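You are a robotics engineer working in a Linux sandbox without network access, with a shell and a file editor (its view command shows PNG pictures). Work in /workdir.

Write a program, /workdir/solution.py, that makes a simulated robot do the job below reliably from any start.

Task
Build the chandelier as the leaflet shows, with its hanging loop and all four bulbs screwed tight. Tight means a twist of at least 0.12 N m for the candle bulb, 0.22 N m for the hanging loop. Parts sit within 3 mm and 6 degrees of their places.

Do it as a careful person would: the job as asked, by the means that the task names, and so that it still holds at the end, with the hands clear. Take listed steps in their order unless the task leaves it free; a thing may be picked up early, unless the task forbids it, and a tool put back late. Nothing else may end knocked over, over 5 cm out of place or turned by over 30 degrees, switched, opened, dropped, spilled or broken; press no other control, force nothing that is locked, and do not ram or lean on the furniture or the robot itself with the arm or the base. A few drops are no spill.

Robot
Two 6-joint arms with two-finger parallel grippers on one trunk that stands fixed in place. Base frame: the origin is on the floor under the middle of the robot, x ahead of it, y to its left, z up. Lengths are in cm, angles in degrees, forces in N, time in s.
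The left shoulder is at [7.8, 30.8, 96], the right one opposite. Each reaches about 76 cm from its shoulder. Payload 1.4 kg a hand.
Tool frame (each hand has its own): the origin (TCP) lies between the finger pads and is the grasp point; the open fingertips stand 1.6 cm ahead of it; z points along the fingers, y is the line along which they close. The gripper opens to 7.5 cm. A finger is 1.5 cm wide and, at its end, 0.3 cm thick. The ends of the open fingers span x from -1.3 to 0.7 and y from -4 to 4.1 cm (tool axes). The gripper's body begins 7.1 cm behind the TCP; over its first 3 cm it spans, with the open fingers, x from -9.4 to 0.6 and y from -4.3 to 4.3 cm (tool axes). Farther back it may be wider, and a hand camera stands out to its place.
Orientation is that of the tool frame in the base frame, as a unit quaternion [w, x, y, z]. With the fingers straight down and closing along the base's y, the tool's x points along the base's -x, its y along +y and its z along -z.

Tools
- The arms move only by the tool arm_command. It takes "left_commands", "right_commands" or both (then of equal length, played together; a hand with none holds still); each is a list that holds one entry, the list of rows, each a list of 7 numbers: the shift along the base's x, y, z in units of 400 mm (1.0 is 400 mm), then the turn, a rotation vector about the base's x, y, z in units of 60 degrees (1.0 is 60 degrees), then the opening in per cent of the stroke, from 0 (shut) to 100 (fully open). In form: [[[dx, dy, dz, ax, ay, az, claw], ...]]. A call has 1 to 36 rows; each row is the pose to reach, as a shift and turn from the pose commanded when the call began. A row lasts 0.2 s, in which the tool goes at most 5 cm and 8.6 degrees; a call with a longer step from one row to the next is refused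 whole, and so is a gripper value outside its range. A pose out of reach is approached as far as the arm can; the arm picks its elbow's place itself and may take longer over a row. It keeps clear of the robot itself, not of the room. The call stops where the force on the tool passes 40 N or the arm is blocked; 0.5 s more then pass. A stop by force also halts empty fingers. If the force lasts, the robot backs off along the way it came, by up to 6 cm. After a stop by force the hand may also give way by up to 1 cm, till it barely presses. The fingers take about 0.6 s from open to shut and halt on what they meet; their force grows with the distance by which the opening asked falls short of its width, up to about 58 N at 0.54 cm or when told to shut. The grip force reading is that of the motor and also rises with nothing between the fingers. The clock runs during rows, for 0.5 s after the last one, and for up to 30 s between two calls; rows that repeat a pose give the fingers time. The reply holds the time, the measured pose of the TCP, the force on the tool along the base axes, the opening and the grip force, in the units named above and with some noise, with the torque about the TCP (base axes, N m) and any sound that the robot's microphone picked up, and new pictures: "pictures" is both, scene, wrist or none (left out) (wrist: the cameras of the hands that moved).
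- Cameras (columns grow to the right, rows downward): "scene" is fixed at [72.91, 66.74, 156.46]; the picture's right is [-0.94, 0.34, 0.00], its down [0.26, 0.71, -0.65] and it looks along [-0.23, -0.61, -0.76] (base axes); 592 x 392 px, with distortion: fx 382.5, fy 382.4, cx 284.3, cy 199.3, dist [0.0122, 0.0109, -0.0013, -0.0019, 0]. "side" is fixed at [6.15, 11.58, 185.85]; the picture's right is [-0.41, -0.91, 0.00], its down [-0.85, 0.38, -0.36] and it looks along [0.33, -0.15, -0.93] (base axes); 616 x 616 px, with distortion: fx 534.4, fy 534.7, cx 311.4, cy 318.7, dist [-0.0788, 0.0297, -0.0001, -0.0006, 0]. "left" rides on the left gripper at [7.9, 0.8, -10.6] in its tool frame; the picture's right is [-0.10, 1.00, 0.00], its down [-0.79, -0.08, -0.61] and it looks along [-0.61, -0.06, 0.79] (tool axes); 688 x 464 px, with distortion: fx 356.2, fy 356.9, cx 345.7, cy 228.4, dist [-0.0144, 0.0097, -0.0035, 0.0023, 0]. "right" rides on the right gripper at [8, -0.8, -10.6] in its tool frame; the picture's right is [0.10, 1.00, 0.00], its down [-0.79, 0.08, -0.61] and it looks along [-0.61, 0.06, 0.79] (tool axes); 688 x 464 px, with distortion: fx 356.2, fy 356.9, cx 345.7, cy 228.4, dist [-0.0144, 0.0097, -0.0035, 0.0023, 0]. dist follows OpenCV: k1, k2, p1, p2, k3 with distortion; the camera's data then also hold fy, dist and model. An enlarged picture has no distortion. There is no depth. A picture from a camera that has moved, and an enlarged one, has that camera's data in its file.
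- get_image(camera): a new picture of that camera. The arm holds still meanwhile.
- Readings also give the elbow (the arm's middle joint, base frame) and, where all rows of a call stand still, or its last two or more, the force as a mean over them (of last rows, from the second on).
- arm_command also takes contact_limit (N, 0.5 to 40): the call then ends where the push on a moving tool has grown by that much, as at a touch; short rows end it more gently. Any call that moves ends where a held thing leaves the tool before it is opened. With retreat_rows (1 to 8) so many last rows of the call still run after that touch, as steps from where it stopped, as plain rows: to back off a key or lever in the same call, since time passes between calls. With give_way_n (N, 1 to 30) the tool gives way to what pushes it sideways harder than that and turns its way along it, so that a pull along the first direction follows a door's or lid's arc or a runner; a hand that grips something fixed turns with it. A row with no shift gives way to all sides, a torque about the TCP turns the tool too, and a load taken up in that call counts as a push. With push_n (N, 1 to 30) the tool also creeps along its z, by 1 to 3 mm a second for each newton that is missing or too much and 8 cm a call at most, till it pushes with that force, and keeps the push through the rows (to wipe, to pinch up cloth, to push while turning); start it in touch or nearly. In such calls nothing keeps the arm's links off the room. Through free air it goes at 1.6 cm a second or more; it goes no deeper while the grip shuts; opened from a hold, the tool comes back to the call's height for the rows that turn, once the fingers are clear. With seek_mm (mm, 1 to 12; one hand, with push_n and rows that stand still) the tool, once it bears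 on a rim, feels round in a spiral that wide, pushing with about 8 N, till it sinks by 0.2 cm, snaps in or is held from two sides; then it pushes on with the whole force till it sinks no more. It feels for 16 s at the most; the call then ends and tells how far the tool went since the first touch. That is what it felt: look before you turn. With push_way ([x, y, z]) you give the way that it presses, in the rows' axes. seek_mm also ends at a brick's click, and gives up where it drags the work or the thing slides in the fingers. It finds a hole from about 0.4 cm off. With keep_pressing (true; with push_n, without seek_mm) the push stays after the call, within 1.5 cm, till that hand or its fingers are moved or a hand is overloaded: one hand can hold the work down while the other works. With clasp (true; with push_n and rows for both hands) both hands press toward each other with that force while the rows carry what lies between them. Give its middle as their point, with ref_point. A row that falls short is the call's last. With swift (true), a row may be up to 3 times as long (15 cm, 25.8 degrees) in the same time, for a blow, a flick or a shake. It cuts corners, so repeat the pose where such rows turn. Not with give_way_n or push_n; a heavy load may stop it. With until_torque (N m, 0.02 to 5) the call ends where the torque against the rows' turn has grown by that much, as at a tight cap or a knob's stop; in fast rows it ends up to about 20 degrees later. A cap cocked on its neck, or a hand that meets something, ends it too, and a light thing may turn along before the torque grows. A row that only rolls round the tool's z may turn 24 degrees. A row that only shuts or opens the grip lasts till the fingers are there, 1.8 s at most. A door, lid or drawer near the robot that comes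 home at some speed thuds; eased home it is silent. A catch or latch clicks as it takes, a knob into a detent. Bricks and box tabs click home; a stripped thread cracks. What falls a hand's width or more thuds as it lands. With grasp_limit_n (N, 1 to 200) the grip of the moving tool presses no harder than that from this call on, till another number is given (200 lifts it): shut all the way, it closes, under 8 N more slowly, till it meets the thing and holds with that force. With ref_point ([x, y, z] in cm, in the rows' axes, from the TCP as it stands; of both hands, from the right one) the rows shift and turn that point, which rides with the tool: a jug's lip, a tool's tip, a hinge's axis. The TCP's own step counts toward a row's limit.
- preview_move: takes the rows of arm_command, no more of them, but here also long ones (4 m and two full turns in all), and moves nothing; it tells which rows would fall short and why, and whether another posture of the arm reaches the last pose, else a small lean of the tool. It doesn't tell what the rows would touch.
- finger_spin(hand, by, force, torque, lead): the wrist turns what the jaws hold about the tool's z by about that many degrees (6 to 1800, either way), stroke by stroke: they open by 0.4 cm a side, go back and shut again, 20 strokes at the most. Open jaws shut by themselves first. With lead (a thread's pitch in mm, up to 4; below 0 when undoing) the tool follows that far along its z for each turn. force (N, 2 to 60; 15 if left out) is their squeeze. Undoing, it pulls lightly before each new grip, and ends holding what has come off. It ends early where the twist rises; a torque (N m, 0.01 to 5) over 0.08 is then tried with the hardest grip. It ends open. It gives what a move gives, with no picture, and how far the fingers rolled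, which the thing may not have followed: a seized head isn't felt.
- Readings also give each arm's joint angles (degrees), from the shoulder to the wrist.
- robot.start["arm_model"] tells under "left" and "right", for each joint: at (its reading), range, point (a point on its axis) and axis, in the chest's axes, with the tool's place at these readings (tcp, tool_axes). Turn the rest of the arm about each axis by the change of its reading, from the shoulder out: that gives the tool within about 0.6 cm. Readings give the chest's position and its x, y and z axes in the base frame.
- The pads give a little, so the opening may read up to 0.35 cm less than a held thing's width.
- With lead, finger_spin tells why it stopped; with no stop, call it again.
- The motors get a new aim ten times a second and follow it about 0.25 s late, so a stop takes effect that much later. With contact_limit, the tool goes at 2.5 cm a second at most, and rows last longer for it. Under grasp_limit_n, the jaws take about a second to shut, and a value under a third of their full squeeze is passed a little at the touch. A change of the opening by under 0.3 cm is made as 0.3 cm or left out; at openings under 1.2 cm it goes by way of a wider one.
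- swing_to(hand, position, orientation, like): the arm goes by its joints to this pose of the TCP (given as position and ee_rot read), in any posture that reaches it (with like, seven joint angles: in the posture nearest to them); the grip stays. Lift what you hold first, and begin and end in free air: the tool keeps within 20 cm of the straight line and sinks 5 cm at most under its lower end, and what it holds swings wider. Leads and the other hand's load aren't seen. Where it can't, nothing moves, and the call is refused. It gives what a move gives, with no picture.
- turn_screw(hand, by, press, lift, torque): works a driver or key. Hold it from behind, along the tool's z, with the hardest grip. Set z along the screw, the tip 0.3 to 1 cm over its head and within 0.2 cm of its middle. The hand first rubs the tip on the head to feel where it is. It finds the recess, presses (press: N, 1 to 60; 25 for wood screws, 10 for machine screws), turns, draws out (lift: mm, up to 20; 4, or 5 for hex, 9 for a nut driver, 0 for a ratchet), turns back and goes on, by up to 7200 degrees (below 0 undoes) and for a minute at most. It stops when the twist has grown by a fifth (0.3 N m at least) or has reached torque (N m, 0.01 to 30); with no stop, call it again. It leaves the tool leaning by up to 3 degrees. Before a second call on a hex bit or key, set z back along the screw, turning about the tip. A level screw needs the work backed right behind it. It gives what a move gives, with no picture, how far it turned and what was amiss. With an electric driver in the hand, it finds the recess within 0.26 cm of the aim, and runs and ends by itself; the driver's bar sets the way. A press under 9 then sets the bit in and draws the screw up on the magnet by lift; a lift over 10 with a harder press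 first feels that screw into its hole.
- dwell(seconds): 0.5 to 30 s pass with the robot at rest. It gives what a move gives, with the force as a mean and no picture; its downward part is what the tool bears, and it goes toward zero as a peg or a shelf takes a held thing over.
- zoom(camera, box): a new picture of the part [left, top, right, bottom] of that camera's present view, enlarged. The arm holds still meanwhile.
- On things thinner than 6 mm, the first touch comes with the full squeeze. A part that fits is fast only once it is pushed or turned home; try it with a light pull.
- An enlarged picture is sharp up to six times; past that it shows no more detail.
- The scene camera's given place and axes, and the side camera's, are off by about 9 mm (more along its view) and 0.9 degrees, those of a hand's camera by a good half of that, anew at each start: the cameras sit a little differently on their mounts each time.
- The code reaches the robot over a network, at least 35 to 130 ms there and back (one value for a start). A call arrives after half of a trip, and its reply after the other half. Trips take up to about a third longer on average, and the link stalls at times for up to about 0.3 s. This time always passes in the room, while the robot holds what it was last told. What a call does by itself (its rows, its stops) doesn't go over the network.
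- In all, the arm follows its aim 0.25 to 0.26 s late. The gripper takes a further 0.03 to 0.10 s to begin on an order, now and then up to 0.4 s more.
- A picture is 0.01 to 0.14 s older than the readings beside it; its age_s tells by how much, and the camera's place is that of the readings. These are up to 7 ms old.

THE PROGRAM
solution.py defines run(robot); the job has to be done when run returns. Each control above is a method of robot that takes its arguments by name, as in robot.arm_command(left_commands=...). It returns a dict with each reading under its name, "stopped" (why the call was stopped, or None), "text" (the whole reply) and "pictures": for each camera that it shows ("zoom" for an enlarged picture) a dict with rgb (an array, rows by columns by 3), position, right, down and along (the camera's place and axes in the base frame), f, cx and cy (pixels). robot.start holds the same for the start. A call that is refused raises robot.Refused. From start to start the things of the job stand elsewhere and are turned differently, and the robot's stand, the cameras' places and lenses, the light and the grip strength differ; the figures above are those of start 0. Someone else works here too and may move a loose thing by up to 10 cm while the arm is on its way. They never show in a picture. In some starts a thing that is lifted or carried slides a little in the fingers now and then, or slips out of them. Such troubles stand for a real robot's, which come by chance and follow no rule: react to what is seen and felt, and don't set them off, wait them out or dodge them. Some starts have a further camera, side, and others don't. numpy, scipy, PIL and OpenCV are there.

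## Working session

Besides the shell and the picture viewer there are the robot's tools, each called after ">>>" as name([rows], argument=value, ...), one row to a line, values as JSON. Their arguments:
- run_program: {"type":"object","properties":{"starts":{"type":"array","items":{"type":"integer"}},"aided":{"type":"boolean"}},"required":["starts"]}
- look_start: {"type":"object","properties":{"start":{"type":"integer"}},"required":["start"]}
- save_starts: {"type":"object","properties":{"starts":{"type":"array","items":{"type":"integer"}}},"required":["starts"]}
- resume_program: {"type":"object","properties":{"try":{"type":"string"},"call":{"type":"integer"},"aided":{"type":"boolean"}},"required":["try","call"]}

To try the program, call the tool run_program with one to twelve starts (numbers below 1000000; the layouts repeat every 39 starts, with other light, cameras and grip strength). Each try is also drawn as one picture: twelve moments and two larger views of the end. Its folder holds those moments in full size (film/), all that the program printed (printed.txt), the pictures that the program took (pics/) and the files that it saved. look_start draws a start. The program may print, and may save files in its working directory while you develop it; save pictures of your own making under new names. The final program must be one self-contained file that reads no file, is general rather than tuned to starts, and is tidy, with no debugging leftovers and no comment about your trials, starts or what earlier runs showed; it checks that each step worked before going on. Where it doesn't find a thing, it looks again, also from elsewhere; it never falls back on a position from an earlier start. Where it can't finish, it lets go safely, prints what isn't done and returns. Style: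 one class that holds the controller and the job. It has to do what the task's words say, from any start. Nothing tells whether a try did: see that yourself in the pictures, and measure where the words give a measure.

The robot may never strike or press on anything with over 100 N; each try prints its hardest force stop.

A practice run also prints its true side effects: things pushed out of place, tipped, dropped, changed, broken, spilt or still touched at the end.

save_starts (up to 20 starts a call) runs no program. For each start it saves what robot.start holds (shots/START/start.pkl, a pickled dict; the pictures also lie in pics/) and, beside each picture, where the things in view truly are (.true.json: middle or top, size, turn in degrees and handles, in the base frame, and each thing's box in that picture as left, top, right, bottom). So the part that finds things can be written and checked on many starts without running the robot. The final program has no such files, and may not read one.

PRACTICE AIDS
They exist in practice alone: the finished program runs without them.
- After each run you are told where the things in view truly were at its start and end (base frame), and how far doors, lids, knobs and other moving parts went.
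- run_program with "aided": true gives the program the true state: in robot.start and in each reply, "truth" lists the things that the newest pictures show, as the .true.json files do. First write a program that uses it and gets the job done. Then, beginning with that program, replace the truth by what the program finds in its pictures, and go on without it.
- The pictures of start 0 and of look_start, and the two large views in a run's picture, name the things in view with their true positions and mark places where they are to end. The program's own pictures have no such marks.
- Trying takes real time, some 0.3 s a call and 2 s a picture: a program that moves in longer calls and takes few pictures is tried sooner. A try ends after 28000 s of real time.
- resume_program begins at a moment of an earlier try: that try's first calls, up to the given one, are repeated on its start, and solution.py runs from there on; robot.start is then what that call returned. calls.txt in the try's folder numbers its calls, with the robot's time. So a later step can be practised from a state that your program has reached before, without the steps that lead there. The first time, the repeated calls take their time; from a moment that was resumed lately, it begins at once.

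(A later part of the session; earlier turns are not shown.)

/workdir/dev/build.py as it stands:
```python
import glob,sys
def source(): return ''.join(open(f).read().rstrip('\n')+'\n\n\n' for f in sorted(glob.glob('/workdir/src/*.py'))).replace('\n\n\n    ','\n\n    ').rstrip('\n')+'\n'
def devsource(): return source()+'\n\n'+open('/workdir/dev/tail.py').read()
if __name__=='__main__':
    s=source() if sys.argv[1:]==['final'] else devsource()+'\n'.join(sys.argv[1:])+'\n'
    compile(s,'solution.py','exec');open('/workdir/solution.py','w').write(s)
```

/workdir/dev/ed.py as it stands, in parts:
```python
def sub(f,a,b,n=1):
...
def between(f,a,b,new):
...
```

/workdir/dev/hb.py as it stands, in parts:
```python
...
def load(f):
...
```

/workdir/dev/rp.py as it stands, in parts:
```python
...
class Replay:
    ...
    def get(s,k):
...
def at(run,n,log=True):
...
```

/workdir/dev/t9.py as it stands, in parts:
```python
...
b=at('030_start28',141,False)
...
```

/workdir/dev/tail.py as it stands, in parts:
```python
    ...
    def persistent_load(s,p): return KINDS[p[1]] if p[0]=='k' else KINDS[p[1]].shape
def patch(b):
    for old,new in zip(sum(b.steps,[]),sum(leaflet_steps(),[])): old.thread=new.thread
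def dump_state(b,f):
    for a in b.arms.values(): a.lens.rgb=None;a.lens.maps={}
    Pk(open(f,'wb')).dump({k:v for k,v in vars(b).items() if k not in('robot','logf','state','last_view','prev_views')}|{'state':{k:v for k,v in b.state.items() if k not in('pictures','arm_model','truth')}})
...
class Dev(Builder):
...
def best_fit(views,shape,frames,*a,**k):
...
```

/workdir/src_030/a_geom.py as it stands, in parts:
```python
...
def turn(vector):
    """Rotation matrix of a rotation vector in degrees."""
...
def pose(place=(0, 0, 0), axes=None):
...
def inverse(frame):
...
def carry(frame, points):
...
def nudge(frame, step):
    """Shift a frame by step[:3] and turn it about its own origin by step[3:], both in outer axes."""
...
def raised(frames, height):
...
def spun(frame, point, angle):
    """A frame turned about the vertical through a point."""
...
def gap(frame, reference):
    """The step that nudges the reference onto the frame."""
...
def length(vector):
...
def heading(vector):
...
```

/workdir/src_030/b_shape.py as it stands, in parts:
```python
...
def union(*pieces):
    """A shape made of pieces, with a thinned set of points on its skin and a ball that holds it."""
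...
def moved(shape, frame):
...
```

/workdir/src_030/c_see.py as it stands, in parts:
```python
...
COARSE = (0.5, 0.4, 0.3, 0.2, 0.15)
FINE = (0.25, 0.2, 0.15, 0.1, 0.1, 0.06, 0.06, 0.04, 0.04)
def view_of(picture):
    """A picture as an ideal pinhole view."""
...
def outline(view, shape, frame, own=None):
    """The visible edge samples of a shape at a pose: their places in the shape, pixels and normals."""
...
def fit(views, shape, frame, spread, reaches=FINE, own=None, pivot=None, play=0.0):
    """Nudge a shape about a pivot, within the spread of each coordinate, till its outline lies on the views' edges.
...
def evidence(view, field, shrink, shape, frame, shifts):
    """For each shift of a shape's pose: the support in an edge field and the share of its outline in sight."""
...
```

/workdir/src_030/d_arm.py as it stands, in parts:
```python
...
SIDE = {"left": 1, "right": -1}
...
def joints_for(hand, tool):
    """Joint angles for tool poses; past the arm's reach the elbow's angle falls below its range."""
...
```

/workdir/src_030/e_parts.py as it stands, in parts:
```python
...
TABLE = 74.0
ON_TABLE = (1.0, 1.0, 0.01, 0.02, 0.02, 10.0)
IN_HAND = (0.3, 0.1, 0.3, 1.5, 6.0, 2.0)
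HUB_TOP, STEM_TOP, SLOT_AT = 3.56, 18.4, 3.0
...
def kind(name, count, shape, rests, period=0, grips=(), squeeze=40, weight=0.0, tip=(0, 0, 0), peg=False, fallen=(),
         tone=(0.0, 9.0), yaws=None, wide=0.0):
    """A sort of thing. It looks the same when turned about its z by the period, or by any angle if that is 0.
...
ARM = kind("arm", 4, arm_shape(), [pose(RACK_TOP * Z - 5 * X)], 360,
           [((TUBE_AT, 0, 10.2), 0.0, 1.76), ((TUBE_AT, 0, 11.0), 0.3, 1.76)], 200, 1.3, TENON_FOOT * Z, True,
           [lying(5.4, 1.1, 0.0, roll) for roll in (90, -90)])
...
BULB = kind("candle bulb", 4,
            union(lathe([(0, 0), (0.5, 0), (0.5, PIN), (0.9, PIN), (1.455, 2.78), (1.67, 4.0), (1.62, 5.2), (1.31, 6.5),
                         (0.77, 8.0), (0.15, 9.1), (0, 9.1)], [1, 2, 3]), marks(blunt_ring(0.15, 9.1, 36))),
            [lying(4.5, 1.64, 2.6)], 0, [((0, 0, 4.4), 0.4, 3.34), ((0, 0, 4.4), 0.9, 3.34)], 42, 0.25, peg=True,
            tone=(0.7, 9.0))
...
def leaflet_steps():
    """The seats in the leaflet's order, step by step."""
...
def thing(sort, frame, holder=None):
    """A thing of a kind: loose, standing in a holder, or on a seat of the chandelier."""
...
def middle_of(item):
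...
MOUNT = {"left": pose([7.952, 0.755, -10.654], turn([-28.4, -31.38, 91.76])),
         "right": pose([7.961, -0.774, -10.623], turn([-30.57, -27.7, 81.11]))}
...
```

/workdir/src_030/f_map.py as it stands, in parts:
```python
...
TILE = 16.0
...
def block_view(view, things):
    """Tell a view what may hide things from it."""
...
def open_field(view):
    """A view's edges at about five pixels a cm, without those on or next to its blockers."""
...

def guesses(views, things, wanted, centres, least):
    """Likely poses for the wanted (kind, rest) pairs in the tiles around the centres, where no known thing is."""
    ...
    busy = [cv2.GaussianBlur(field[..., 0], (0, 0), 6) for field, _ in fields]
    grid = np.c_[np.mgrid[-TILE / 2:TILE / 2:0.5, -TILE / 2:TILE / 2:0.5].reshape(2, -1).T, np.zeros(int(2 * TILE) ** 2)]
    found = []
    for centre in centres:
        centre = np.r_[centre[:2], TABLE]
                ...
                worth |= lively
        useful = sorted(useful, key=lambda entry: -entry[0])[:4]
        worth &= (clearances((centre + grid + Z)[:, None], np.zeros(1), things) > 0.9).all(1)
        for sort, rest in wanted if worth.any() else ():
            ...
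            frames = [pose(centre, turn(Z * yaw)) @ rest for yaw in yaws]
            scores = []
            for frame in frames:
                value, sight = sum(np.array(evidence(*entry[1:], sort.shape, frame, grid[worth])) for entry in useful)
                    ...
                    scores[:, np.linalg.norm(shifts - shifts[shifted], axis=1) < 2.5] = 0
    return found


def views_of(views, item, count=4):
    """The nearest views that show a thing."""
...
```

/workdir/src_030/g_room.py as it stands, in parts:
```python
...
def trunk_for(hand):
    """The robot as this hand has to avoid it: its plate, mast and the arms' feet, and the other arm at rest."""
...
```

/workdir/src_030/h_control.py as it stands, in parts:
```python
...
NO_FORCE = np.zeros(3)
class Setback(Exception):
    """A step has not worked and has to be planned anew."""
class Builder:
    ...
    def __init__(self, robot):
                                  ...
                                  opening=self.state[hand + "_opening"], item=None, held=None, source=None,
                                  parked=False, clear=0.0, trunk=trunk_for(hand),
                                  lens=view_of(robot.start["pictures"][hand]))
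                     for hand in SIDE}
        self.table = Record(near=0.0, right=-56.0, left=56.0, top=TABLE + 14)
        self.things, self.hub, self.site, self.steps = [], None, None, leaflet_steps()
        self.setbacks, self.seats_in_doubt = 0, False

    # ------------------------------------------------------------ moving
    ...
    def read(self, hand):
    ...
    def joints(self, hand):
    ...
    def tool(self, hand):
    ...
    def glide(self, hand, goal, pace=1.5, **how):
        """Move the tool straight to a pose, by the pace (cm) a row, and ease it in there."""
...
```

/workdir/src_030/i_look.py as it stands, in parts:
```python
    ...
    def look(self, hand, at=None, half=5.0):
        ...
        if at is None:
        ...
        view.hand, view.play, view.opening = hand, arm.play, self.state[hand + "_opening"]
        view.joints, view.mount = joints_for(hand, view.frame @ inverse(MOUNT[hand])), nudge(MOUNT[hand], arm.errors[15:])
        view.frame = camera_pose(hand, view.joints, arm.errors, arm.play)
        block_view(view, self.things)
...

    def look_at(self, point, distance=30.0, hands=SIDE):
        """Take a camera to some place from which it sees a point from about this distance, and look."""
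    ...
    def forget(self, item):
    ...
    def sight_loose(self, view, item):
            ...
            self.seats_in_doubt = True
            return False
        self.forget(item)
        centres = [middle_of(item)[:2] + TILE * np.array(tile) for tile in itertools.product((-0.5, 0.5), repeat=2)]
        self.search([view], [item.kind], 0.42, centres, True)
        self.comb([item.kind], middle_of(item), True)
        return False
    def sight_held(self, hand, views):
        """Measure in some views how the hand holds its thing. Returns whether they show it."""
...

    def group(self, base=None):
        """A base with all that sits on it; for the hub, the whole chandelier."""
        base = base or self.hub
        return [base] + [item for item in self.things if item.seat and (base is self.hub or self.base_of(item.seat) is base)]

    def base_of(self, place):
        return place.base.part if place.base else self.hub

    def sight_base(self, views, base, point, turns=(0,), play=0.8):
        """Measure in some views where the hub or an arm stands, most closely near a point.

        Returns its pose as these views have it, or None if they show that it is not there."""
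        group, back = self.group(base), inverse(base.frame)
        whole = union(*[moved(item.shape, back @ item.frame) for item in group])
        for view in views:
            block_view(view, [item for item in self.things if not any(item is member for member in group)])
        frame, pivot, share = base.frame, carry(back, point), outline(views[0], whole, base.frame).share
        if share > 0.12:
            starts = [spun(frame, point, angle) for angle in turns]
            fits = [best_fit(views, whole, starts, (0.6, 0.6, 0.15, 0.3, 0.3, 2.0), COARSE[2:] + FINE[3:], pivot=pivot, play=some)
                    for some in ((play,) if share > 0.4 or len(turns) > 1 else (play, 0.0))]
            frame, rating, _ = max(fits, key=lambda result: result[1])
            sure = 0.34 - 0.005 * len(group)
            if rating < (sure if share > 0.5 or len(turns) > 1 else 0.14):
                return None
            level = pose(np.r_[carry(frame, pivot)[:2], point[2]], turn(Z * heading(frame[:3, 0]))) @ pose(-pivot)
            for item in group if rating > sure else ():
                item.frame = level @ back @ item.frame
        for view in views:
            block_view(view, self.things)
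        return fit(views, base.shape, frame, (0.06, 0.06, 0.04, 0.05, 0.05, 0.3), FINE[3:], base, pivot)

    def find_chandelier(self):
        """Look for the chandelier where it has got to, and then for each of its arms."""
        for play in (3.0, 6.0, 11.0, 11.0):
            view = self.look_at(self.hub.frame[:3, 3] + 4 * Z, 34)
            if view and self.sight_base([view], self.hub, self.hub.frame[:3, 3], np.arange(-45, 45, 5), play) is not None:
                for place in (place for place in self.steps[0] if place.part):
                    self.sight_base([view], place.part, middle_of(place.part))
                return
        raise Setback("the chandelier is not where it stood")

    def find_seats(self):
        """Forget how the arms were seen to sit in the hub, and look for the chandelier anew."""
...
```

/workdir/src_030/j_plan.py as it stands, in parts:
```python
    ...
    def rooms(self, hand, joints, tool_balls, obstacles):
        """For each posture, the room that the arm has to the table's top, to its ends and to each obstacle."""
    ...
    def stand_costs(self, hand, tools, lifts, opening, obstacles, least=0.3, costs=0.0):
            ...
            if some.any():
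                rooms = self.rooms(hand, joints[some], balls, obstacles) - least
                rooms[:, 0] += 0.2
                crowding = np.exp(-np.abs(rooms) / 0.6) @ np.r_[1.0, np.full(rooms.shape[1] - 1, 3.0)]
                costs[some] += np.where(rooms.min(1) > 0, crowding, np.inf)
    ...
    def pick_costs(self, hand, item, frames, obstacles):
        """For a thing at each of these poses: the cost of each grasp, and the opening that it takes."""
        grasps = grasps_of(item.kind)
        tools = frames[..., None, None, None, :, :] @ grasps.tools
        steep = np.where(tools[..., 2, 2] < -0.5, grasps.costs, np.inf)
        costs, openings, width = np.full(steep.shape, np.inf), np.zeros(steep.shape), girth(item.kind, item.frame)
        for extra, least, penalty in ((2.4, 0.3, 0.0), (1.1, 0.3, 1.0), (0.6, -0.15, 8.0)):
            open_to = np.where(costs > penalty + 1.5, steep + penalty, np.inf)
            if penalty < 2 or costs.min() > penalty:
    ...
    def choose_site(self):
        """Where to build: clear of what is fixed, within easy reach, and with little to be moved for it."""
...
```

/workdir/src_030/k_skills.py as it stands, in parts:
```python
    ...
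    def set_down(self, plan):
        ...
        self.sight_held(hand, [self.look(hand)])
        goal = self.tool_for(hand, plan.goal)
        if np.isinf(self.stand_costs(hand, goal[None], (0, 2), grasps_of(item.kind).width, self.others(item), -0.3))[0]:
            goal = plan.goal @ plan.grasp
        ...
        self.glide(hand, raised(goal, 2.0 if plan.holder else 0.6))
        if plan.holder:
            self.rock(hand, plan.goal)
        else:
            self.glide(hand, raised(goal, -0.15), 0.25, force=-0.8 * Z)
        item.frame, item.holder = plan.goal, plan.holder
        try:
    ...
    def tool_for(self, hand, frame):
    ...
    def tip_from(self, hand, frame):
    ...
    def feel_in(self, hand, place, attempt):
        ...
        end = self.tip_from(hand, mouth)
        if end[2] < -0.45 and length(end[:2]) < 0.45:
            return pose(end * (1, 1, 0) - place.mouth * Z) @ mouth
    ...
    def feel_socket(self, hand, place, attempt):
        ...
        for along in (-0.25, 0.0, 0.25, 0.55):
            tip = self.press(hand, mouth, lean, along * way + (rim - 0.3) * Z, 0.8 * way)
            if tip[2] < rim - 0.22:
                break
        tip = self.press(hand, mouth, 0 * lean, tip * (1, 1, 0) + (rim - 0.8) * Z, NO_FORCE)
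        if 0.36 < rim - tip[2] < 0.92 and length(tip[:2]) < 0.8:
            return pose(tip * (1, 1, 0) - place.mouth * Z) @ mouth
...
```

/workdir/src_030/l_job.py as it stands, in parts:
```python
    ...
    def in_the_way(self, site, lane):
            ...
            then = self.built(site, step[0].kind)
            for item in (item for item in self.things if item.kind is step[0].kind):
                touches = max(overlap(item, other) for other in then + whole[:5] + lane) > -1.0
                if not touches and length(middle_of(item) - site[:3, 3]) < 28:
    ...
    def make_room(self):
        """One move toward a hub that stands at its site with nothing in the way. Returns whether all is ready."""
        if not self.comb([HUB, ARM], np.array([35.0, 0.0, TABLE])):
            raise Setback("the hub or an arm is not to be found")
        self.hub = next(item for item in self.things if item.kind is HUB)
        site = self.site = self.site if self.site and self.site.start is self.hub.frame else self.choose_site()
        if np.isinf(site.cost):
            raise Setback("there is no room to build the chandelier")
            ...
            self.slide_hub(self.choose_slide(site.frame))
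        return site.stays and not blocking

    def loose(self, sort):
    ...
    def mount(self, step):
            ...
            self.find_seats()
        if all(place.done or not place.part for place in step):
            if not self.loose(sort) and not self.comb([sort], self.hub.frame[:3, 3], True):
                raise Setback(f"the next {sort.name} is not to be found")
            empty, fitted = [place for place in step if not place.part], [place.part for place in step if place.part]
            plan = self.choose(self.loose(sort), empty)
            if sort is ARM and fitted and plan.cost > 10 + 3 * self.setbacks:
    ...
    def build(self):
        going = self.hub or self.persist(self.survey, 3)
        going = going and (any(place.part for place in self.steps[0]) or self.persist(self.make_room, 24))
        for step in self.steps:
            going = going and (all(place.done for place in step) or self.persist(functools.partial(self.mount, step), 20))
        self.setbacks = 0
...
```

View /tmp/m.png

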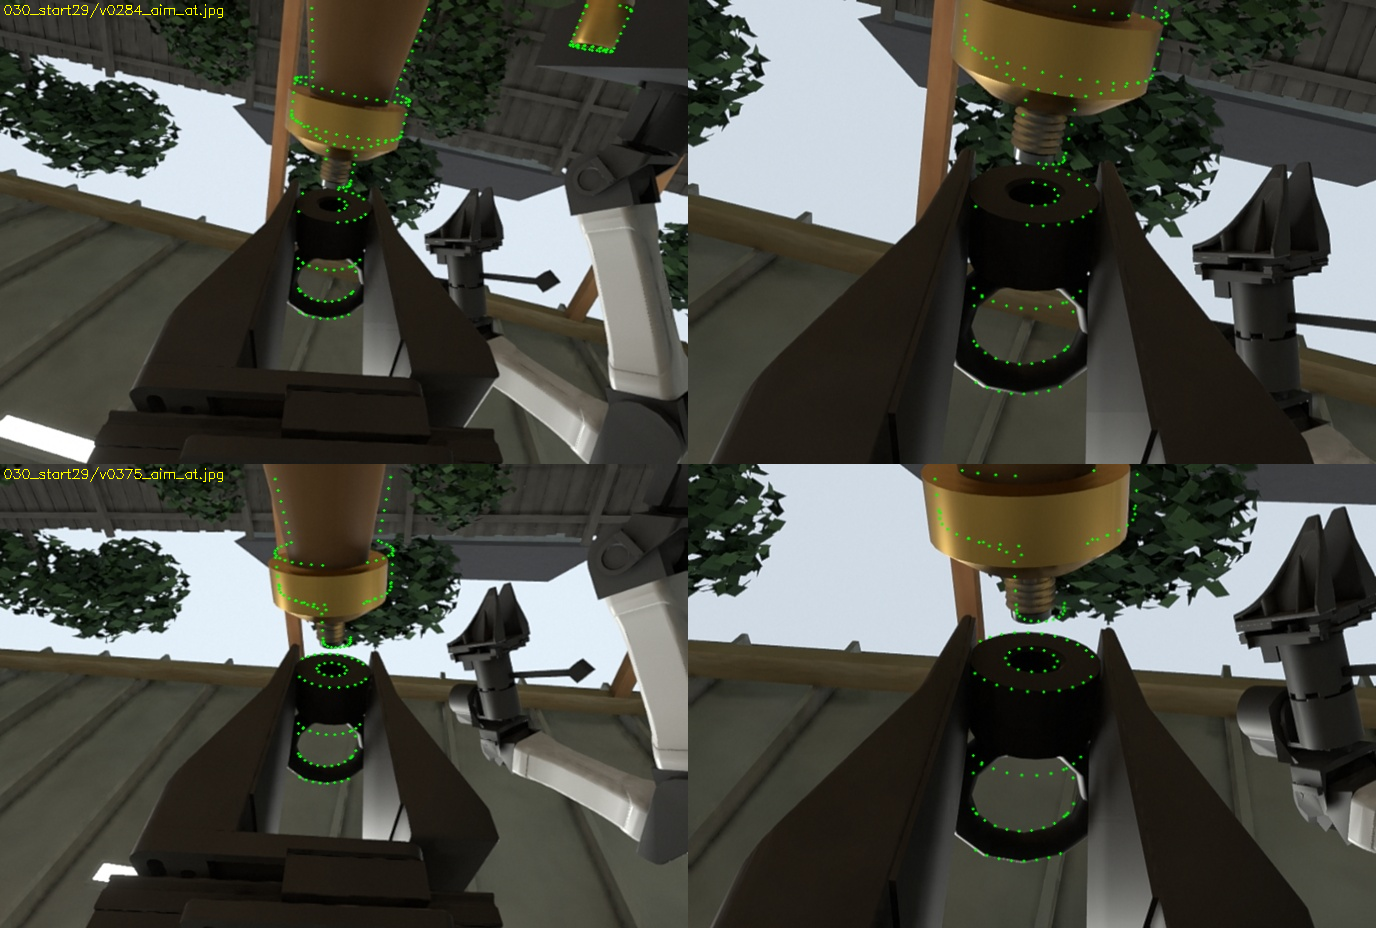

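```bash
cd /workdir; cat > /tmp/e1.py <<'EOF'
from ed import *
# 1: the camera's given place on the hand
sub('h_control.py','''                                  parked=False, clear=0.0, trunk=trunk_for(hand),
''','''                                  parked=False, clear=0.0, trunk=trunk_for(hand), mounts=[],
''')
sub('h_control.py','''        self.things, self.hub, self.site, self.steps = [], None, None, leaflet_steps()
        self.setbacks, self.seats_in_doubt = 0, False
''','''        self.things, self.hub, self.site, self.cleared, self.steps = [], None, None, None, leaflet_steps()
        self.setbacks, self.seats_in_doubt = 0, False
''')
sub('i_look.py','''        view.joints, view.mount = joints_for(hand, view.frame @ inverse(MOUNT[hand])), nudge(MOUNT[hand], arm.errors[15:])
        view.frame =''','''        arm.mounts.append(gap(inverse(self.read(hand)) @ view.frame, MOUNT[hand]))
        view.joints = joints_for(hand, view.frame @ inverse(nudge(MOUNT[hand], np.mean(arm.mounts, 0))))
        view.mount = nudge(MOUNT[hand], arm.errors[15:])
        view.frame =''')
# 2: wide search
sub('f_map.py','''def guesses(views,''','''def floor_grid(reach):
    return np.mgrid[-reach:reach:0.5, -reach:reach:0.5, 0:1].reshape(3, -1).T


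def likeliest(fields, shape, frames, shifts):
    """The three best places among the shifts of a shape's poses, and their support in some (view, field, shrink)."""
    sums = np.array([sum(np.array(evidence(*field, shape, frame, shifts)) for field in fields) for frame in frames])
    scores = sums[:, 0] / (sums[:, 1] + 0.3) * (sums[:, 1] > 0.45)
    for _ in range(3):
        turned, shifted = np.unravel_index(scores.argmax(), scores.shape)
        yield pose(shifts[shifted]) @ frames[turned], scores[turned, shifted]
        scores[:, np.linalg.norm(shifts - shifts[shifted], axis=1) < 2.5] = 0


def guesses(views,''')
sub('f_map.py','''    grid = np.c_[np.mgrid[-TILE / 2:TILE / 2:0.5, -TILE / 2:TILE / 2:0.5].reshape(2, -1).T, np.zeros(int(2 * TILE) ** 2)]
    found = []
''','''    grid, found = floor_grid(TILE / 2), []
''')
sub('f_map.py','''        useful = sorted(useful, key=lambda entry: -entry[0])[:4]
''','''        useful = [entry[1:] for entry in sorted(useful, key=lambda entry: -entry[0])[:4]]
''')
between('f_map.py','''            scores = []
            for frame in frames:''','''    return found


def views_of''','''            for frame, score in likeliest(useful, sort.shape, frames, grid[worth]):
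                if score > least:
                    found.append(thing(sort, frame))
                    found[-1].rating = score
''')
between('i_look.py','''    def group(self''','''    def find_seats''','''    def group(self, base=None):
        """A holder or an arm with all that is on it; for the hub, the whole chandelier."""
        base = base or self.hub
        return [base] + [item for item in self.things
                         if item.holder is base or item.seat and (base is self.hub or self.base_of(item.seat) is base)]

    def base_of(self, place):
        return place.base.part if place.base else self.hub

    def shape_of(self, base, views):
        """The shape of a base's whole group. The views are told that only the other things hide it."""
        group = self.group(base)
        for view in views:
            block_view(view, [item for item in self.things if not any(item is member for member in group)])
        return union(*[moved(item.shape, inverse(base.frame) @ item.frame) for item in group])

    def sight_base(self, views, base, point, starts=(), play=0.8):
        """Measure in some views where the hub, an arm or a holder stands, most closely near a point.

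        It is sought from the starts, if any, or else where it stood. Returns its pose as these views have it,
        or None if they show that it is not there."""
        group, whole, frame = self.group(base), self.shape_of(base, views), base.frame
        back, drawn = inverse(frame), outline(views[0], whole, frame)
        pivot = carry(back, point)
        if starts or len(drawn.pixels) > 30:
            fits = [best_fit(views, whole, starts or [frame], STANDS, COARSE[2:] + FINE[3:], pivot=pivot, play=some)
                    for some in ((play,) if drawn.share > 0.4 or starts else (play, 0.0))]
            frame, rating, _ = max(fits, key=lambda result: result[1])
            sure = 0.34 - 0.005 * len(group)
            if rating < (sure if drawn.share > 0.5 or starts else 0.14):
                return None
            level = pose(np.r_[carry(frame, pivot)[:2], point[2]], turn(Z * heading(frame[:3, 0]))) @ pose(-pivot)
            for item in group if rating > sure and (starts or drawn.share > 0.12) else ():
                item.frame = level @ back @ item.frame
        for view in views:
            block_view(view, self.things)
        return fit(views, base.shape, frame, (0.06, 0.06, 0.04, 0.05, 0.05, 0.3), FINE[3:], base, pivot)

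    def find_again(self, base):
        """Look for the hub or a holder, first where it stood and then all round. Returns the view that shows it, if any."""
        point, angles = np.r_[middle_of(base)[:2], TABLE], np.arange(-45, 45, 5)
        for distance in (34, 34, 40, 46):
            view = self.look_at(point + 4 * Z, distance)
            if view:
                turned = [spun(base.frame, point, angle) for angle in angles]
                if self.sight_base([view], base, point, turned, 3.0) is not None:
                    return view
                whole = self.shape_of(base, [view])
                places = likeliest([(view, *open_field(view))], whole, turned, floor_grid(13))
                shifts = [carry(frame @ inverse(base.frame), point) - point for frame, _ in places]
                if self.sight_base([view], base, point, [pose(shift) @ frame for shift in shifts for frame in turned]) is not None:
                    return view
        return None

    def find_chandelier(self):
        """Look for the chandelier where it has got to, and then for each of its arms."""
        view = self.find_again(self.hub)
        if not view:
            raise Setback("the chandelier is not where it stood")
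        for place in (place for place in self.steps[0] if place.part):
            self.sight_base([view], place.part, middle_of(place.part))

''')
sub('e_parts.py','''IN_HAND = (''','''STANDS = (0.6, 0.6, 0.15, 0.3, 0.3, 2.0)
IN_HAND = (''')
sub('i_look.py','''            return False
        self.forget(item)
''','''            return False
        if item.holder and self.find_again(item.holder) and length(gap(item.frame, before)[:3]) > 0.7:
            return False
        self.forget(item)
''')
# room is made again wherever the hub has got to
sub('l_job.py','''            for item in (item for item in self.things if item.kind is step[0].kind):
''','''            for item in self.loose(step[0].kind):
''')
sub('l_job.py','''        """One move toward a hub that stands at its site with nothing in the way. Returns whether all is ready."""
''','''        """One move toward a hub that stands at its site with nothing in the way. Once it has an arm, it stays."""
''')
sub('l_job.py','''        site = self.site = self.site if self.site and self.site.start is self.hub.frame else self.choose_site()
        if np''','''        if len(self.group()) > 1:
            self.site = Record(cost=0.0, frame=self.hub.frame, start=self.hub.frame, stays=True)
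        site = self.site = self.site if self.site and self.site.start is self.hub.frame else self.choose_site()
        if np''')
sub('l_job.py','''        return site.stays and not blocking
''','''        else:
            self.cleared = self.hub.frame

    def has_room(self):
        """Whether the hub stands about where room was made for it."""
        return self.cleared is not None and length(gap(self.hub.frame, self.cleared) / (3, 3, 3, 90, 90, 15)) < 1
''')
sub('l_job.py','''        if all(place.done or not place.part for place in step):
''','''        if all(place.done or not place.part for place in step):
            if sort is ARM and not self.has_room():
                self.make_room()
                return False
''')
sub('l_job.py','''        going = going and (any(place.part for place in self.steps[0]) or self.persist(self.make_room, 24))
''','')
sub('l_job.py','functools.partial(self.mount, step), 20)','functools.partial(self.mount, step), 45)')
# 3: bulb
sub('k_skills.py','''            tip = self.press(hand, mouth, lean, along * way + (rim - 0.3) * Z, 0.8 * way)
            if tip[2] < rim - 0.22:
                break
        tip = self.press(hand, mouth, 0 * lean, tip * (1, 1, 0) + (rim - 0.8) * Z, NO_FORCE)
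        if 0.36 < rim''','''            entry = self.press(hand, mouth, lean, along * way + (rim - 0.3) * Z, 0.8 * way)
            if entry[2] < rim - 0.22:
                break
        bottom = entry * (1, 1, 0) + (rim - 0.8) * Z
        tip = self.press(hand, mouth, 0 * lean, bottom, NO_FORCE)
        if min(entry[2], tip[2]) < rim - 0.22 and tip[2] > rim - 0.52:
            with contextlib.suppress(Setback):
                self.rock(hand, pose(bottom) @ mouth, -1.5 * Z)
            tip = self.tip_from(hand, mouth)
        if 0.45 < rim''')
# 4: arm
sub('k_skills.py','''length(end[:2]) < 0.45:''','''length(end[:2]) < (0.9 if place.kind is ARM and end[2] < -0.6 else 0.45):''')
sub('k_skills.py','''        if plan.holder:
            self.rock(hand, plan.goal)
        else:
            self.glide(hand, raised(goal, -0.15), 0.25, force=-0.8 * Z)
''','''        if plan.holder and goal is straight:
            self.rock(hand, plan.goal)
        else:
            self.glide(hand, raised(goal, -0.15), 0.25, force=-0.8 * Z)
''')
sub('k_skills.py','''        goal = self.tool_for(hand, plan.goal)
        if np.isinf(self.stand''','''        goal = straight = self.tool_for(hand, plan.goal)
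        if np.isinf(self.stand''')
# 5: tight picks
sub('j_plan.py','''                rooms = self.rooms(hand, joints[some], balls, obstacles) - least
''','''                rooms = self.rooms(hand, joints[some], balls, obstacles) - least
                rooms[:, :3] -= max(0, -0.15 - least) * firm
''') if 0 else None
EOF
PYTHONPATH=/workdir/dev python /tmp/e1.py; grep -n 'stand_costs(' src/*.py | grep -e '-0\.[0-9]'
```

```text
src/k_skills.py:55:        if np.isinf(self.stand_costs(hand, goal[None], (0, 2), grasps_of(item.kind).width, self.others(item), -0.3))[0]:
src/k_skills.py:146:        best = self.stand_costs(hand, tools, [0], grasps_of(item.kind).width, self.others(item), -0.5, costs).argmin()
```

```bash
cd /workdir; cat > /tmp/e2.py <<'EOF'
from ed import *
sub('j_plan.py','''        for extra, least, penalty in ((2.4, 0.3, 0.0), (1.1, 0.3, 1.0), (0.6, -0.15, 8.0)):
''','''        grazing = np.r_[np.full(3, -0.15), np.full(len(obstacles), -0.15 * min(1 + self.setbacks, 5))]
        for extra, least, penalty in ((2.4, 0.3, 0.0), (1.1, 0.3, 1.0), (0.6, grazing, 8.0)):
''')
sub('j_plan.py','''        """For a thing at each of these poses: the cost of each grasp, and the opening that it takes."""
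''','''        """For a thing at each of these poses: the cost of each grasp, and the opening that it takes.

        Where no grasp is clear the fingers may graze other things, the more so after setbacks."""
''')
sub('/workdir/dev/tail.py','''def patch(b):
''','''def patch(b):
    for a in b.arms.values(): vars(a).setdefault('mounts',[])
    if b.cleared is None and any(p.part for p in b.steps[0]): b.cleared=b.hub.frame
''')
EOF
PYTHONPATH=/workdir/dev python /tmp/e2.py; cd dev; W=170 ./lg.sh 030_start28 141 190 | grep -e 'fit sight_held' -e ' tip ' -e PRINT -e choose -e 'grip'; PYTHONPATH=$PYTHONPATH:. python t9.py 2>&1 | cut -c1-150 | awk '/^[0-9]/{n=0} n++<4'
```

```text
 141 324.1 -> choose {cost=6.82 item=arm@[38.82 36.06 80.7] seat=seat:arm180 hand=left grasp=<[9.54 -.1 11.28] tilt 23 yaw 60> opening=4.16 drop=0.00 yaw=0.00} 
 146 334.2 -> grip 1.73 
 150 343.1 fit sight_held .67 share 1.14 [.05 -.08 -.09 .47 .13 -.01]
 153 345.3 fit sight_held .64 share 1.14 [. .01 -.03 .07 .04 -.12]
 155 349.5 tip [-.12 -.15 -.28]
 156 353.2 tip [-.02 .56 -.9]
 159 354.8 fit sight_held .55 share 1.26 [.33 -.07 .13 -.37 -.29 1.05]
 162 357.0 fit sight_held .50 share 1.44 [-.2 -.12 -.46 -.54 -5.59 1.11]
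 164 361.4 tip [-.3 -.77 .15]
 166 364.5 tip [-.03 -.21 .02]
 167 368.3 tip [.45 -.32 -.19]
 170 369.6 fit sight_held .21 share 1.31 [-.42 -.06 -.84 -.44 -7.09 .91]
 170 369.6 fit sight_held .27 share 1.25 [1.73 .03 6.77 -.44 39.72 -.06]
 170 369.6 PRINT Setback: the arm does not sit in the hand as it should.
 171 371.4 -> grip 1.70 
 173 378.3 fit sight_held .29 share .63 [-.41 -.01 -.18 -.27 .14 .24]
 173 378.3 fit sight_held .36 share .41 [-.09 .14 4.2 .83 25.73 -.9]
 174 380.2 tip [2.47 -1.77 4.24]
 174 380.2 PRINT Setback: the left arm cannot reach its aim.
 175 380.9 -> grip 1.70 
 178 383.0 fit sight_held .47 share .41 [.72 -.09 1.23 .63 6.56 .11]
 179 384.6 tip [1.68 -1.25 3.52]
 179 384.6 PRINT Setback: the left arm cannot reach its aim.
 180 385.4 -> grip 1.70 
 183 387.5 fit sight_held .60 share .40 [-.51 .14 -.61 .41 -3.29 -1.01]
 184 389.0 tip [2.19 -1.42 3.97]
 184 389.0 PRINT Setback: the left arm cannot reach its aim.
 185 389.8 -> grip 1.70 
 188 391.9 fit sight_held .44 share .58 [.72 -.03 1.23 -.2 5.96 .29]
 189 393.5 tip [1.35 -1. 3.]
 189 393.5 PRINT Setback: the left arm cannot reach its aim.
 189 393.5 PRINT calls 189 cpu 93 MB 363 seated 3
diverged at 158: arm_command for get_image
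150 1.828965187072754
   0.80 r0.61 s1.30 -8 0.8 [ 0.01  0.03  1.    0.87 -5.72  0.22] [-8.77 -8.37  7.2 ]
   0.76 r0.66 s1.15 0 0.8 [-0.32 -0.06  0.48  0.63  0.68 -0.73] [-8.59 -8.32  7.62]
   0.75 r0.66 s1.12 0 0.0 [ 0.04 -0.02 -0.08  0.61  0.02 -0.55] [-8.27 -8.3   6.97]
153 1.7579712867736816
   0.78 r0.69 s1.13 0 0.0 [-0.04 -0.03  0.04  0.52  0.23 -0.43] [-8.32 -8.32  7.13]
   0.76 r0.59 s1.31 -8 0.8 [ 0.06  0.05  0.91  0.84 -5.79  0.3 ] [-8.72 -8.37  7.1 ]
   0.75 r0.65 s1.16 0 0.8 [-0.32 -0.06  0.49  0.6   0.74 -0.79] [-8.59 -8.31  7.64]
```

```bash
cd /workdir/dev; cat > t10.py <<'EOF'
from rp import *
import rp
rp.dump_state=lambda *a:None
b=at('030_start28',141,False)
orig=Dev.sight_held;D=[]
def sh(s,hand,views):
    r=orig(s,hand,views);D.append(s.arms[hand].held.copy());return r
Dev.sight_held=sh
try: b.persist(functools.partial(b.mount,b.steps[0]),3)
except EOFError as e: print(e)
Dev.sight_held=orig
hand='left';arm=b.arms[hand];h0=D[-1];R=b.robot
def V(n):
    c,r=R.get(n);v=view_of(list(r['pictures'].values())[0]);v.opening=r['left_opening'];v.mount=nudge(MOUNT[hand],arm.errors[15:]);return v
arm.held=h0.copy();grip=np.array(ARM.grips[0][0],float)
b.logf=sys.stdout
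for ns in ((158,159),(161,162),(169,170),(173,),(178,),(183,),(188,)):
    vs=[V(n) for n in ns];t0=time.time()
    ok=b.sight_held(hand,vs);print(ns,ok,gap(arm.held@pose(grip),h0@pose(grip)),round(time.time()-t0,1))
    v=Record(**{**vars(vs[-1]),'frame':vs[-1].mount});block_view(v,[]);d=outline(v,ARM.shape,arm.held);im=v.rgb[:,:,::-1].copy()
    for p in d.pixels: cv2.circle(im,tuple(np.round(p*16).astype(int)),20,(0,255,0),-1,cv2.LINE_AA,4)
    cv2.imwrite(f'/tmp/h{ns[-1]}.png',im)
EOF
cat > /tmp/e3.py <<'EOF'
from ed import *
between('i_look.py','''        rolls = np.outer(''','''    def group(self''','''        rolls = np.outer((0, -5, 5) if arm.item.kind is BULB else (0,), np.cross(Y, arm.held[:3, 2]))
        spins = [pose(grip, turn(Z * spin)) @ pose(-grip) for spin in ((0, -9, 9) if arm.item.kind.period else (0,))]

        def fitted(angles, spins, play):
            starts = [pose(pivot, turn(Y * angle + roll)) @ pose(-pivot) @ arm.held @ spin
                      for angle in angles for roll in rolls for spin in spins]
            held, rating, share = best_fit(inner, arm.item.shape, starts, IN_HAND, pivot=grip, play=play)
            return Record(held=held, rating=rating, worth=rating * min(share, 1.0) ** 0.3)

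        best = fitted((0, -6, 6), spins[:1], 0.6)
        for angles in ((-18, -12, -6, 0, 6, 12, 18), (-40, -32, -25, 25, 32, 40)):
            if best.rating < (0.45 if max(angles) < 20 else 0.33):
                other = fitted(angles, spins, 1.2)
                best = other if other.worth > best.worth + 0.05 else best
        if best.rating > 0.3:
            arm.held, arm.item.frame = best.held, self.tool(hand) @ best.held
        return best.rating > 0.3

''')
EOF
PYTHONPATH=/workdir/dev python /tmp/e3.py; PYTHONPATH=$PYTHONPATH:. python t10.py 2>&1 | cut -c1-170; python mont.py /tmp/m.png 3 460 /tmp/h159.png /tmp/h162.png /tmp/h170.png /tmp/h173.png /tmp/h178.png /tmp/h188.png
```

```text
diverged at 158: arm_command for get_image
Traceback (most recent call last):
  File "/workdir/dev/t10.py", line 18, in <module>
    vs=[V(n) for n in ns];t0=time.time()
        ~^^^
  File "/workdir/dev/t10.py", line 14, in V
    c,r=R.get(n);v=view_of(list(r['pictures'].values())[0]);v.opening=r['left_opening'];v.mount=nudge(MOUNT[hand],arm.errors[15:]);return v
                                                                      ~^^^^^^^^^^^^^^^^
KeyError: 'left_opening'[ WARN:0@0.066] global loadsave.cpp:275 findDecoder imread_('/tmp/h188.png'): can't open/read file: check file path/integrity
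Traceback (most recent call last):
  File "/workdir/dev/mont.py", line 18, in <module>
    mont(sys.argv[4:],sys.argv[1],int(sys.argv[2]),int(sys.argv[3]))
    ~~~~^^^^^^^^^^^^^^^^^^^^^^^^^^^^^^^^^^^^^^^^^^^^^^^^^^^^^^^^^^^^
  File "/workdir/dev/mont.py", line 6, in mont
    s=w/im.shape[1]
        ^^^^^^^^
AttributeError: 'NoneType' object has no attribute 'shape'
```

View /tmp/m.png

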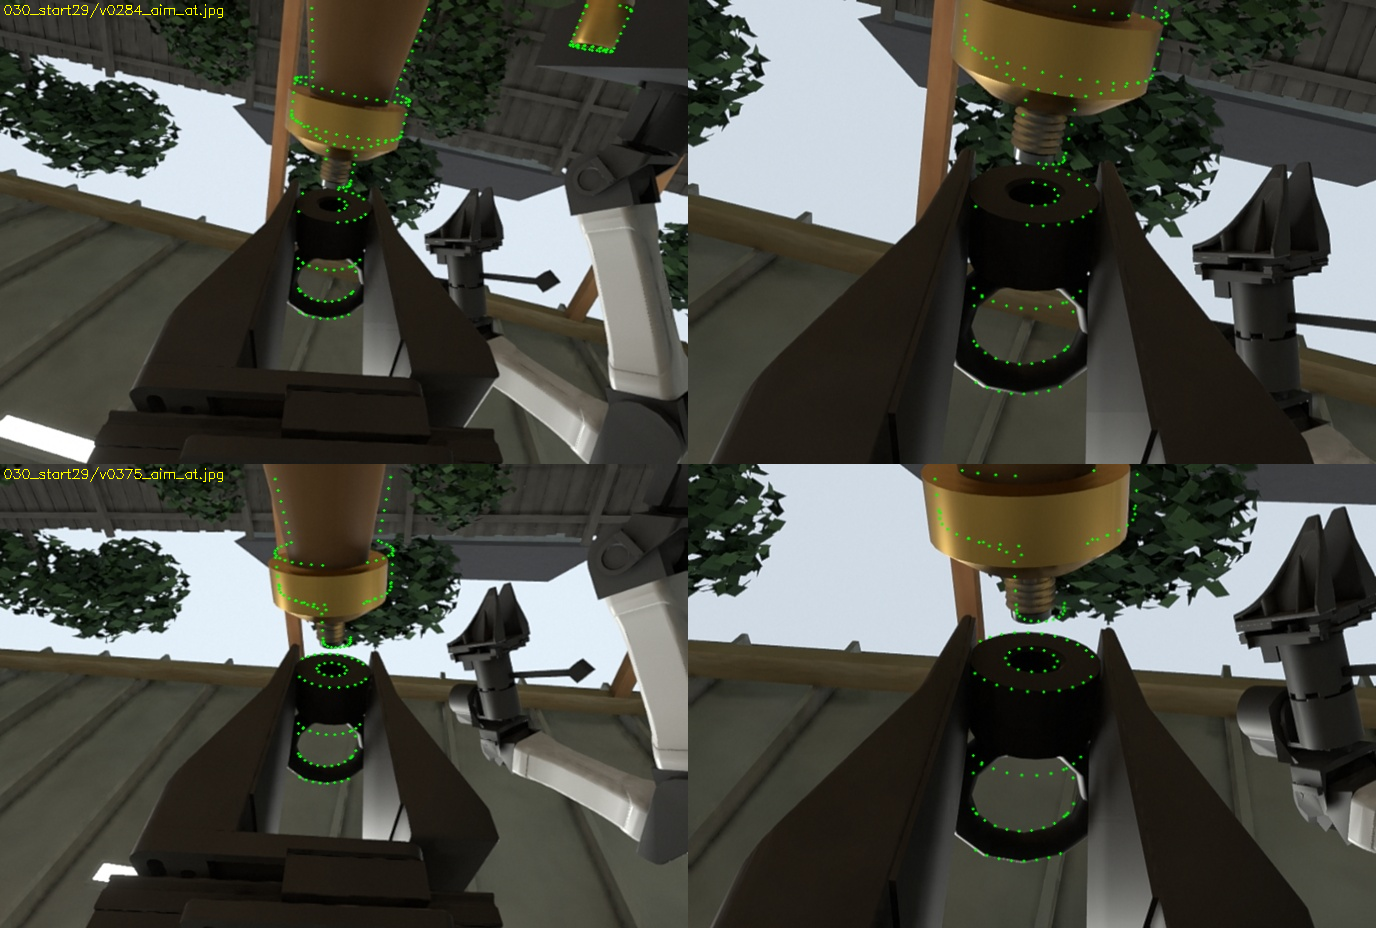

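```bash
cd /workdir/dev; sed -i "s/v.opening=r\['left_opening'\]/v.opening=1.7/" t10.py; PYTHONPATH=$PYTHONPATH:. python t10.py 2>&1 | cut -c1-170; python mont.py /tmp/m.png 3 460 /tmp/h159.png /tmp/h162.png /tmp/h170.png /tmp/h173.png /tmp/h178.png /tmp/h188.png
cat > /tmp/t.py <<'EOF'
from rp import *
for n in range(0,32,2):
    s=pickle.load(open(f'/workdir/shots/{n}/start.pkl','rb'));o=[]
    for h in SIDE:
        w,x,y,z=s[h+'_ee_rot'];T=pose(s[h+'_position'],Rotation.from_quat([x,y,z,w]).as_matrix())
        o.append(gap(inverse(T)@view_of(s['pictures'][h]).frame,MOUNT[h]))
    print(n,*o)
EOF
PYTHONPATH=$PYTHONPATH:. python /tmp/t.py
```

```text
diverged at 158: arm_command for get_image
 157  354.8  fit fitted 0.55 share 1.26 [ 0.34 -0.07  0.11 -0.39 -0.29  1.07]
 157  354.8 -> sight_held True [ 0.34 -0.07  0.11 -0.39 -0.29  1.07] 
(158, 159) True [ 0.23  0.03  0.1  -0.39 -0.29  1.07] 0.3
 157  354.8  fit fitted 0.50 share 1.45 [-0.22 -0.12 -0.45 -0.53 -5.66  1.1 ]
 157  354.8 -> sight_held True [-0.22 -0.12 -0.45 -0.53 -5.66  1.1 ] 
(161, 162) True [ 0.55  0.01  0.41 -0.97 -5.95  2.15] 0.3
 157  354.8  fit fitted 0.23 share 1.27 [ 0.2   0.05  0.6  -0.    5.09 -0.22]
 157  354.8  fit fitted 0.63 share 1.18 [ 1.18 -0.65  2.12 -4.7  10.8   6.28]
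 157  354.8 -> sight_held True [-0.48 -0.65 -0.93 -3.65 -7.18  6.93] cpu 1.4
(169, 170) True [ -0.19  -0.     0.01  -4.4  -13.11   9.22] 1.4
 157  354.8  fit fitted 0.83 share 0.59 [-0.04 -0.03  0.1   0.03  0.06  0.06]
 157  354.8 -> sight_held True [-0.04 -0.03  0.1   0.03  0.06  0.06] 
(173,) True [ -0.24  -0.01   0.11  -4.36 -13.05   9.28] 0.1
 157  354.8  fit fitted 0.83 share 0.61 [-0.02 -0.03  0.05  0.18  0.21  0.04]
 157  354.8 -> sight_held True [-0.02 -0.03  0.05  0.18  0.21  0.04] 
(178,) True [ -0.29  -0.02   0.16  -4.16 -12.86   9.3 ] 0.1
 157  354.8  fit fitted 0.84 share 0.61 [-0.01 -0.    0.01  0.01 -0.03  0.02]
 157  354.8 -> sight_held True [-0.01 -0.    0.01  0.01 -0.03  0.02] 
(183,) True [ -0.3   -0.02   0.17  -4.14 -12.89   9.32] 0.1
 157  354.8  fit fitted 0.84 share 0.61 [-0.   -0.    0.01 -0.01  0.01  0.02]
 157  354.8 -> sight_held True [-0.   -0.    0.01 -0.01  0.01  0.02] 
(188,) True [ -0.31  -0.02   0.18  -4.14 -12.87   9.35] 0.1
0 [ 0.09  0.02  0.   -0.15 -0.03  0.07] [ 0.08 -0.04 -0.   -0.06 -0.07 -0.05]
2 [ 0.04 -0.02  0.02 -0.01  0.   -0.2 ] [ 0.03 -0.03 -0.01 -0.02 -0.02 -0.14]
4 [-0.09  0.03  0.04  0.07 -0.06 -0.04] [-0.1  -0.04  0.02  0.12 -0.01 -0.05]
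6 [ 0.04  0.01 -0.   -0.05 -0.03  0.01] [ 0.02 -0.01 -0.02  0.01 -0.    0.07]
8 [-0.04  0.07 -0.01 -0.14  0.02 -0.02] [-0.1   0.05  0.18 -0.02 -0.13 -0.04]
10 [ 0.01 -0.02 -0.   -0.11 -0.06 -0.11] [-0.02 -0.03  0.04  0.   -0.11  0.  ]
12 [ 0.01 -0.06  0.02 -0.05 -0.05 -0.14] [ 0.01 -0.07  0.   -0.07 -0.05 -0.09]
14 [ 0.09 -0.01  0.01 -0.06 -0.04 -0.08] [ 0.06 -0.05  0.02  0.03 -0.09 -0.04]
16 [ 0.02 -0.02 -0.01 -0.13  0.04  0.02] [ 0.04 -0.    0.01 -0.02  0.01  0.03]
18 [ 0.07  0.01 -0.01 -0.    0.02 -0.  ] [ 0.05 -0.    0.02 -0.04 -0.01  0.03]
20 [-0.04  0.11 -0.01 -0.02  0.01 -0.06] [-0.    0.07 -0.    0.   -0.08 -0.01]
22 [-0.08 -0.04  0.01 -0.06 -0.08  0.06] [-0.07 -0.01  0.01  0.03 -0.04  0.09]
24 [-0.09  0.07  0.04  0.01  0.06  0.09] [-0.16  0.03  0.07 -0.04 -0.02  0.04]
26 [ 0.04  0.09  0.01 -0.04  0.03 -0.05] [ 0.05  0.06  0.03  0.12 -0.03 -0.09]
28 [ 0.02  0.09  0.03 -0.09  0.01 -0.04] [-0.02  0.05  0.03 -0.06  0.11  0.06]
30 [ 0.01  0.12 -0.   -0.05  0.07 -0.05] [ 0.01  0.03 -0.04 -0.03  0.02 -0.01]
```

View /tmp/m.png

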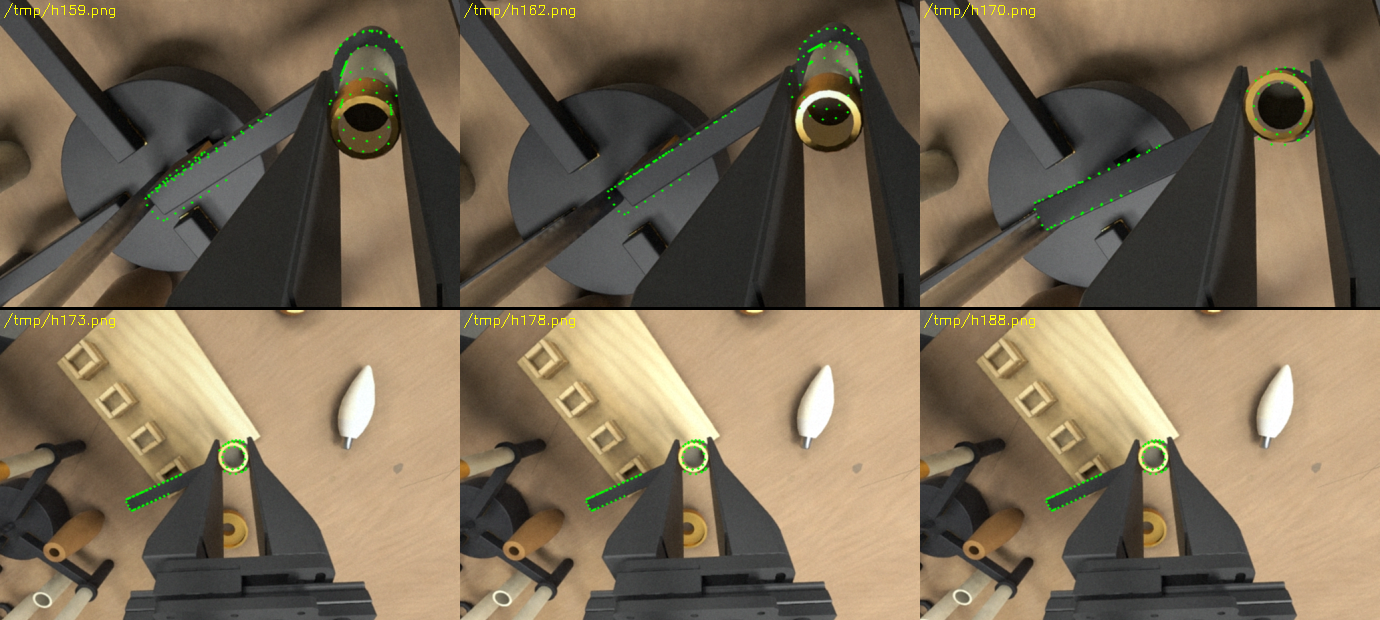

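```bash
cd /workdir/dev; sed -i 's/(0.45 if max(angles) < 20 else 0.33)/(0.6 if max(angles) < 20 else 0.33)/' ../src/i_look.py;  PYTHONPATH=$PYTHONPATH:. python t10.py 2>&1 | grep -v sight_held | head -12| cut -c1-170; python mont.py /tmp/m.png 3 460 /tmp/h159.png /tmp/h162.png /tmp/h170.png; cd ../runs; cat 030_start*/log.txt | awk '/-> choose \{/{for(i=1;i<=NF;i++) if($i~/^item=/){split($i,a,"[=@]");k=a[2]}} /fit sight_held/{for(i=1;i<=NF;i++) if($i=="sight_held") print k,$(i+1)}' | sort -k1,1 -k2,2n | awk '{v[$1]=v[$1]" "$2;n[$1]++} END{for(k in v){split(v[k],a," ");m=n[k];print k,m,a[1],a[int(m*.1)+1],a[int(m*.25)+1],a[int(m*.5)+1],a[m]}}'
```

```text
diverged at 158: arm_command for get_image
 157  354.8  fit fitted 0.55 share 1.26 [ 0.34 -0.07  0.11 -0.39 -0.29  1.07]
 157  354.8  fit fitted 0.55 share 1.26 [ 2.25 -0.07  3.07 -0.56 17.71  1.  ]
(158, 159) True [ 0.23  0.03  0.1  -0.39 -0.29  1.07] 1.4
 157  354.8  fit fitted 0.50 share 1.45 [-0.22 -0.12 -0.45 -0.53 -5.66  1.1 ]
 157  354.8  fit fitted 0.55 share 0.94 [-0.84  0.31 -0.    6.76  7.04 -5.45]
(161, 162) True [ 0.55  0.01  0.41 -0.97 -5.95  2.15] 1.4
 157  354.8  fit fitted 0.23 share 1.27 [ 0.2   0.05  0.6  -0.    5.09 -0.22]
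 157  354.8  fit fitted 0.63 share 1.18 [ 1.18 -0.65  2.12 -4.7  10.8   6.28]
(169, 170) True [ -0.19  -0.     0.01  -4.4  -13.11   9.22] 1.4
 157  354.8  fit fitted 0.83 share 0.59 [-0.04 -0.03  0.1   0.03  0.06  0.06]
(173,) True [ -0.24  -0.01   0.11  -4.36 -13.05   9.28] 0.1
column 18 0.45 0.47 0.63 0.71 0.84
0.40 1     
loop 36 0.46 0.54 0.60 0.62 0.81
bulb 61 0.24 0.41 0.48 0.54 0.81
arm 124 0.21 0.55 0.66 0.69 0.79
cup 72 0.52 0.55 0.58 0.62 0.76
0.55 1     
cover 79 0.29 0.77 0.80 0.82 0.87
sleeve 72 0.51 0.60 0.63 0.66 0.90
collar 18 0.64 0.66 0.69 0.73 0.81
0.58 1     
```

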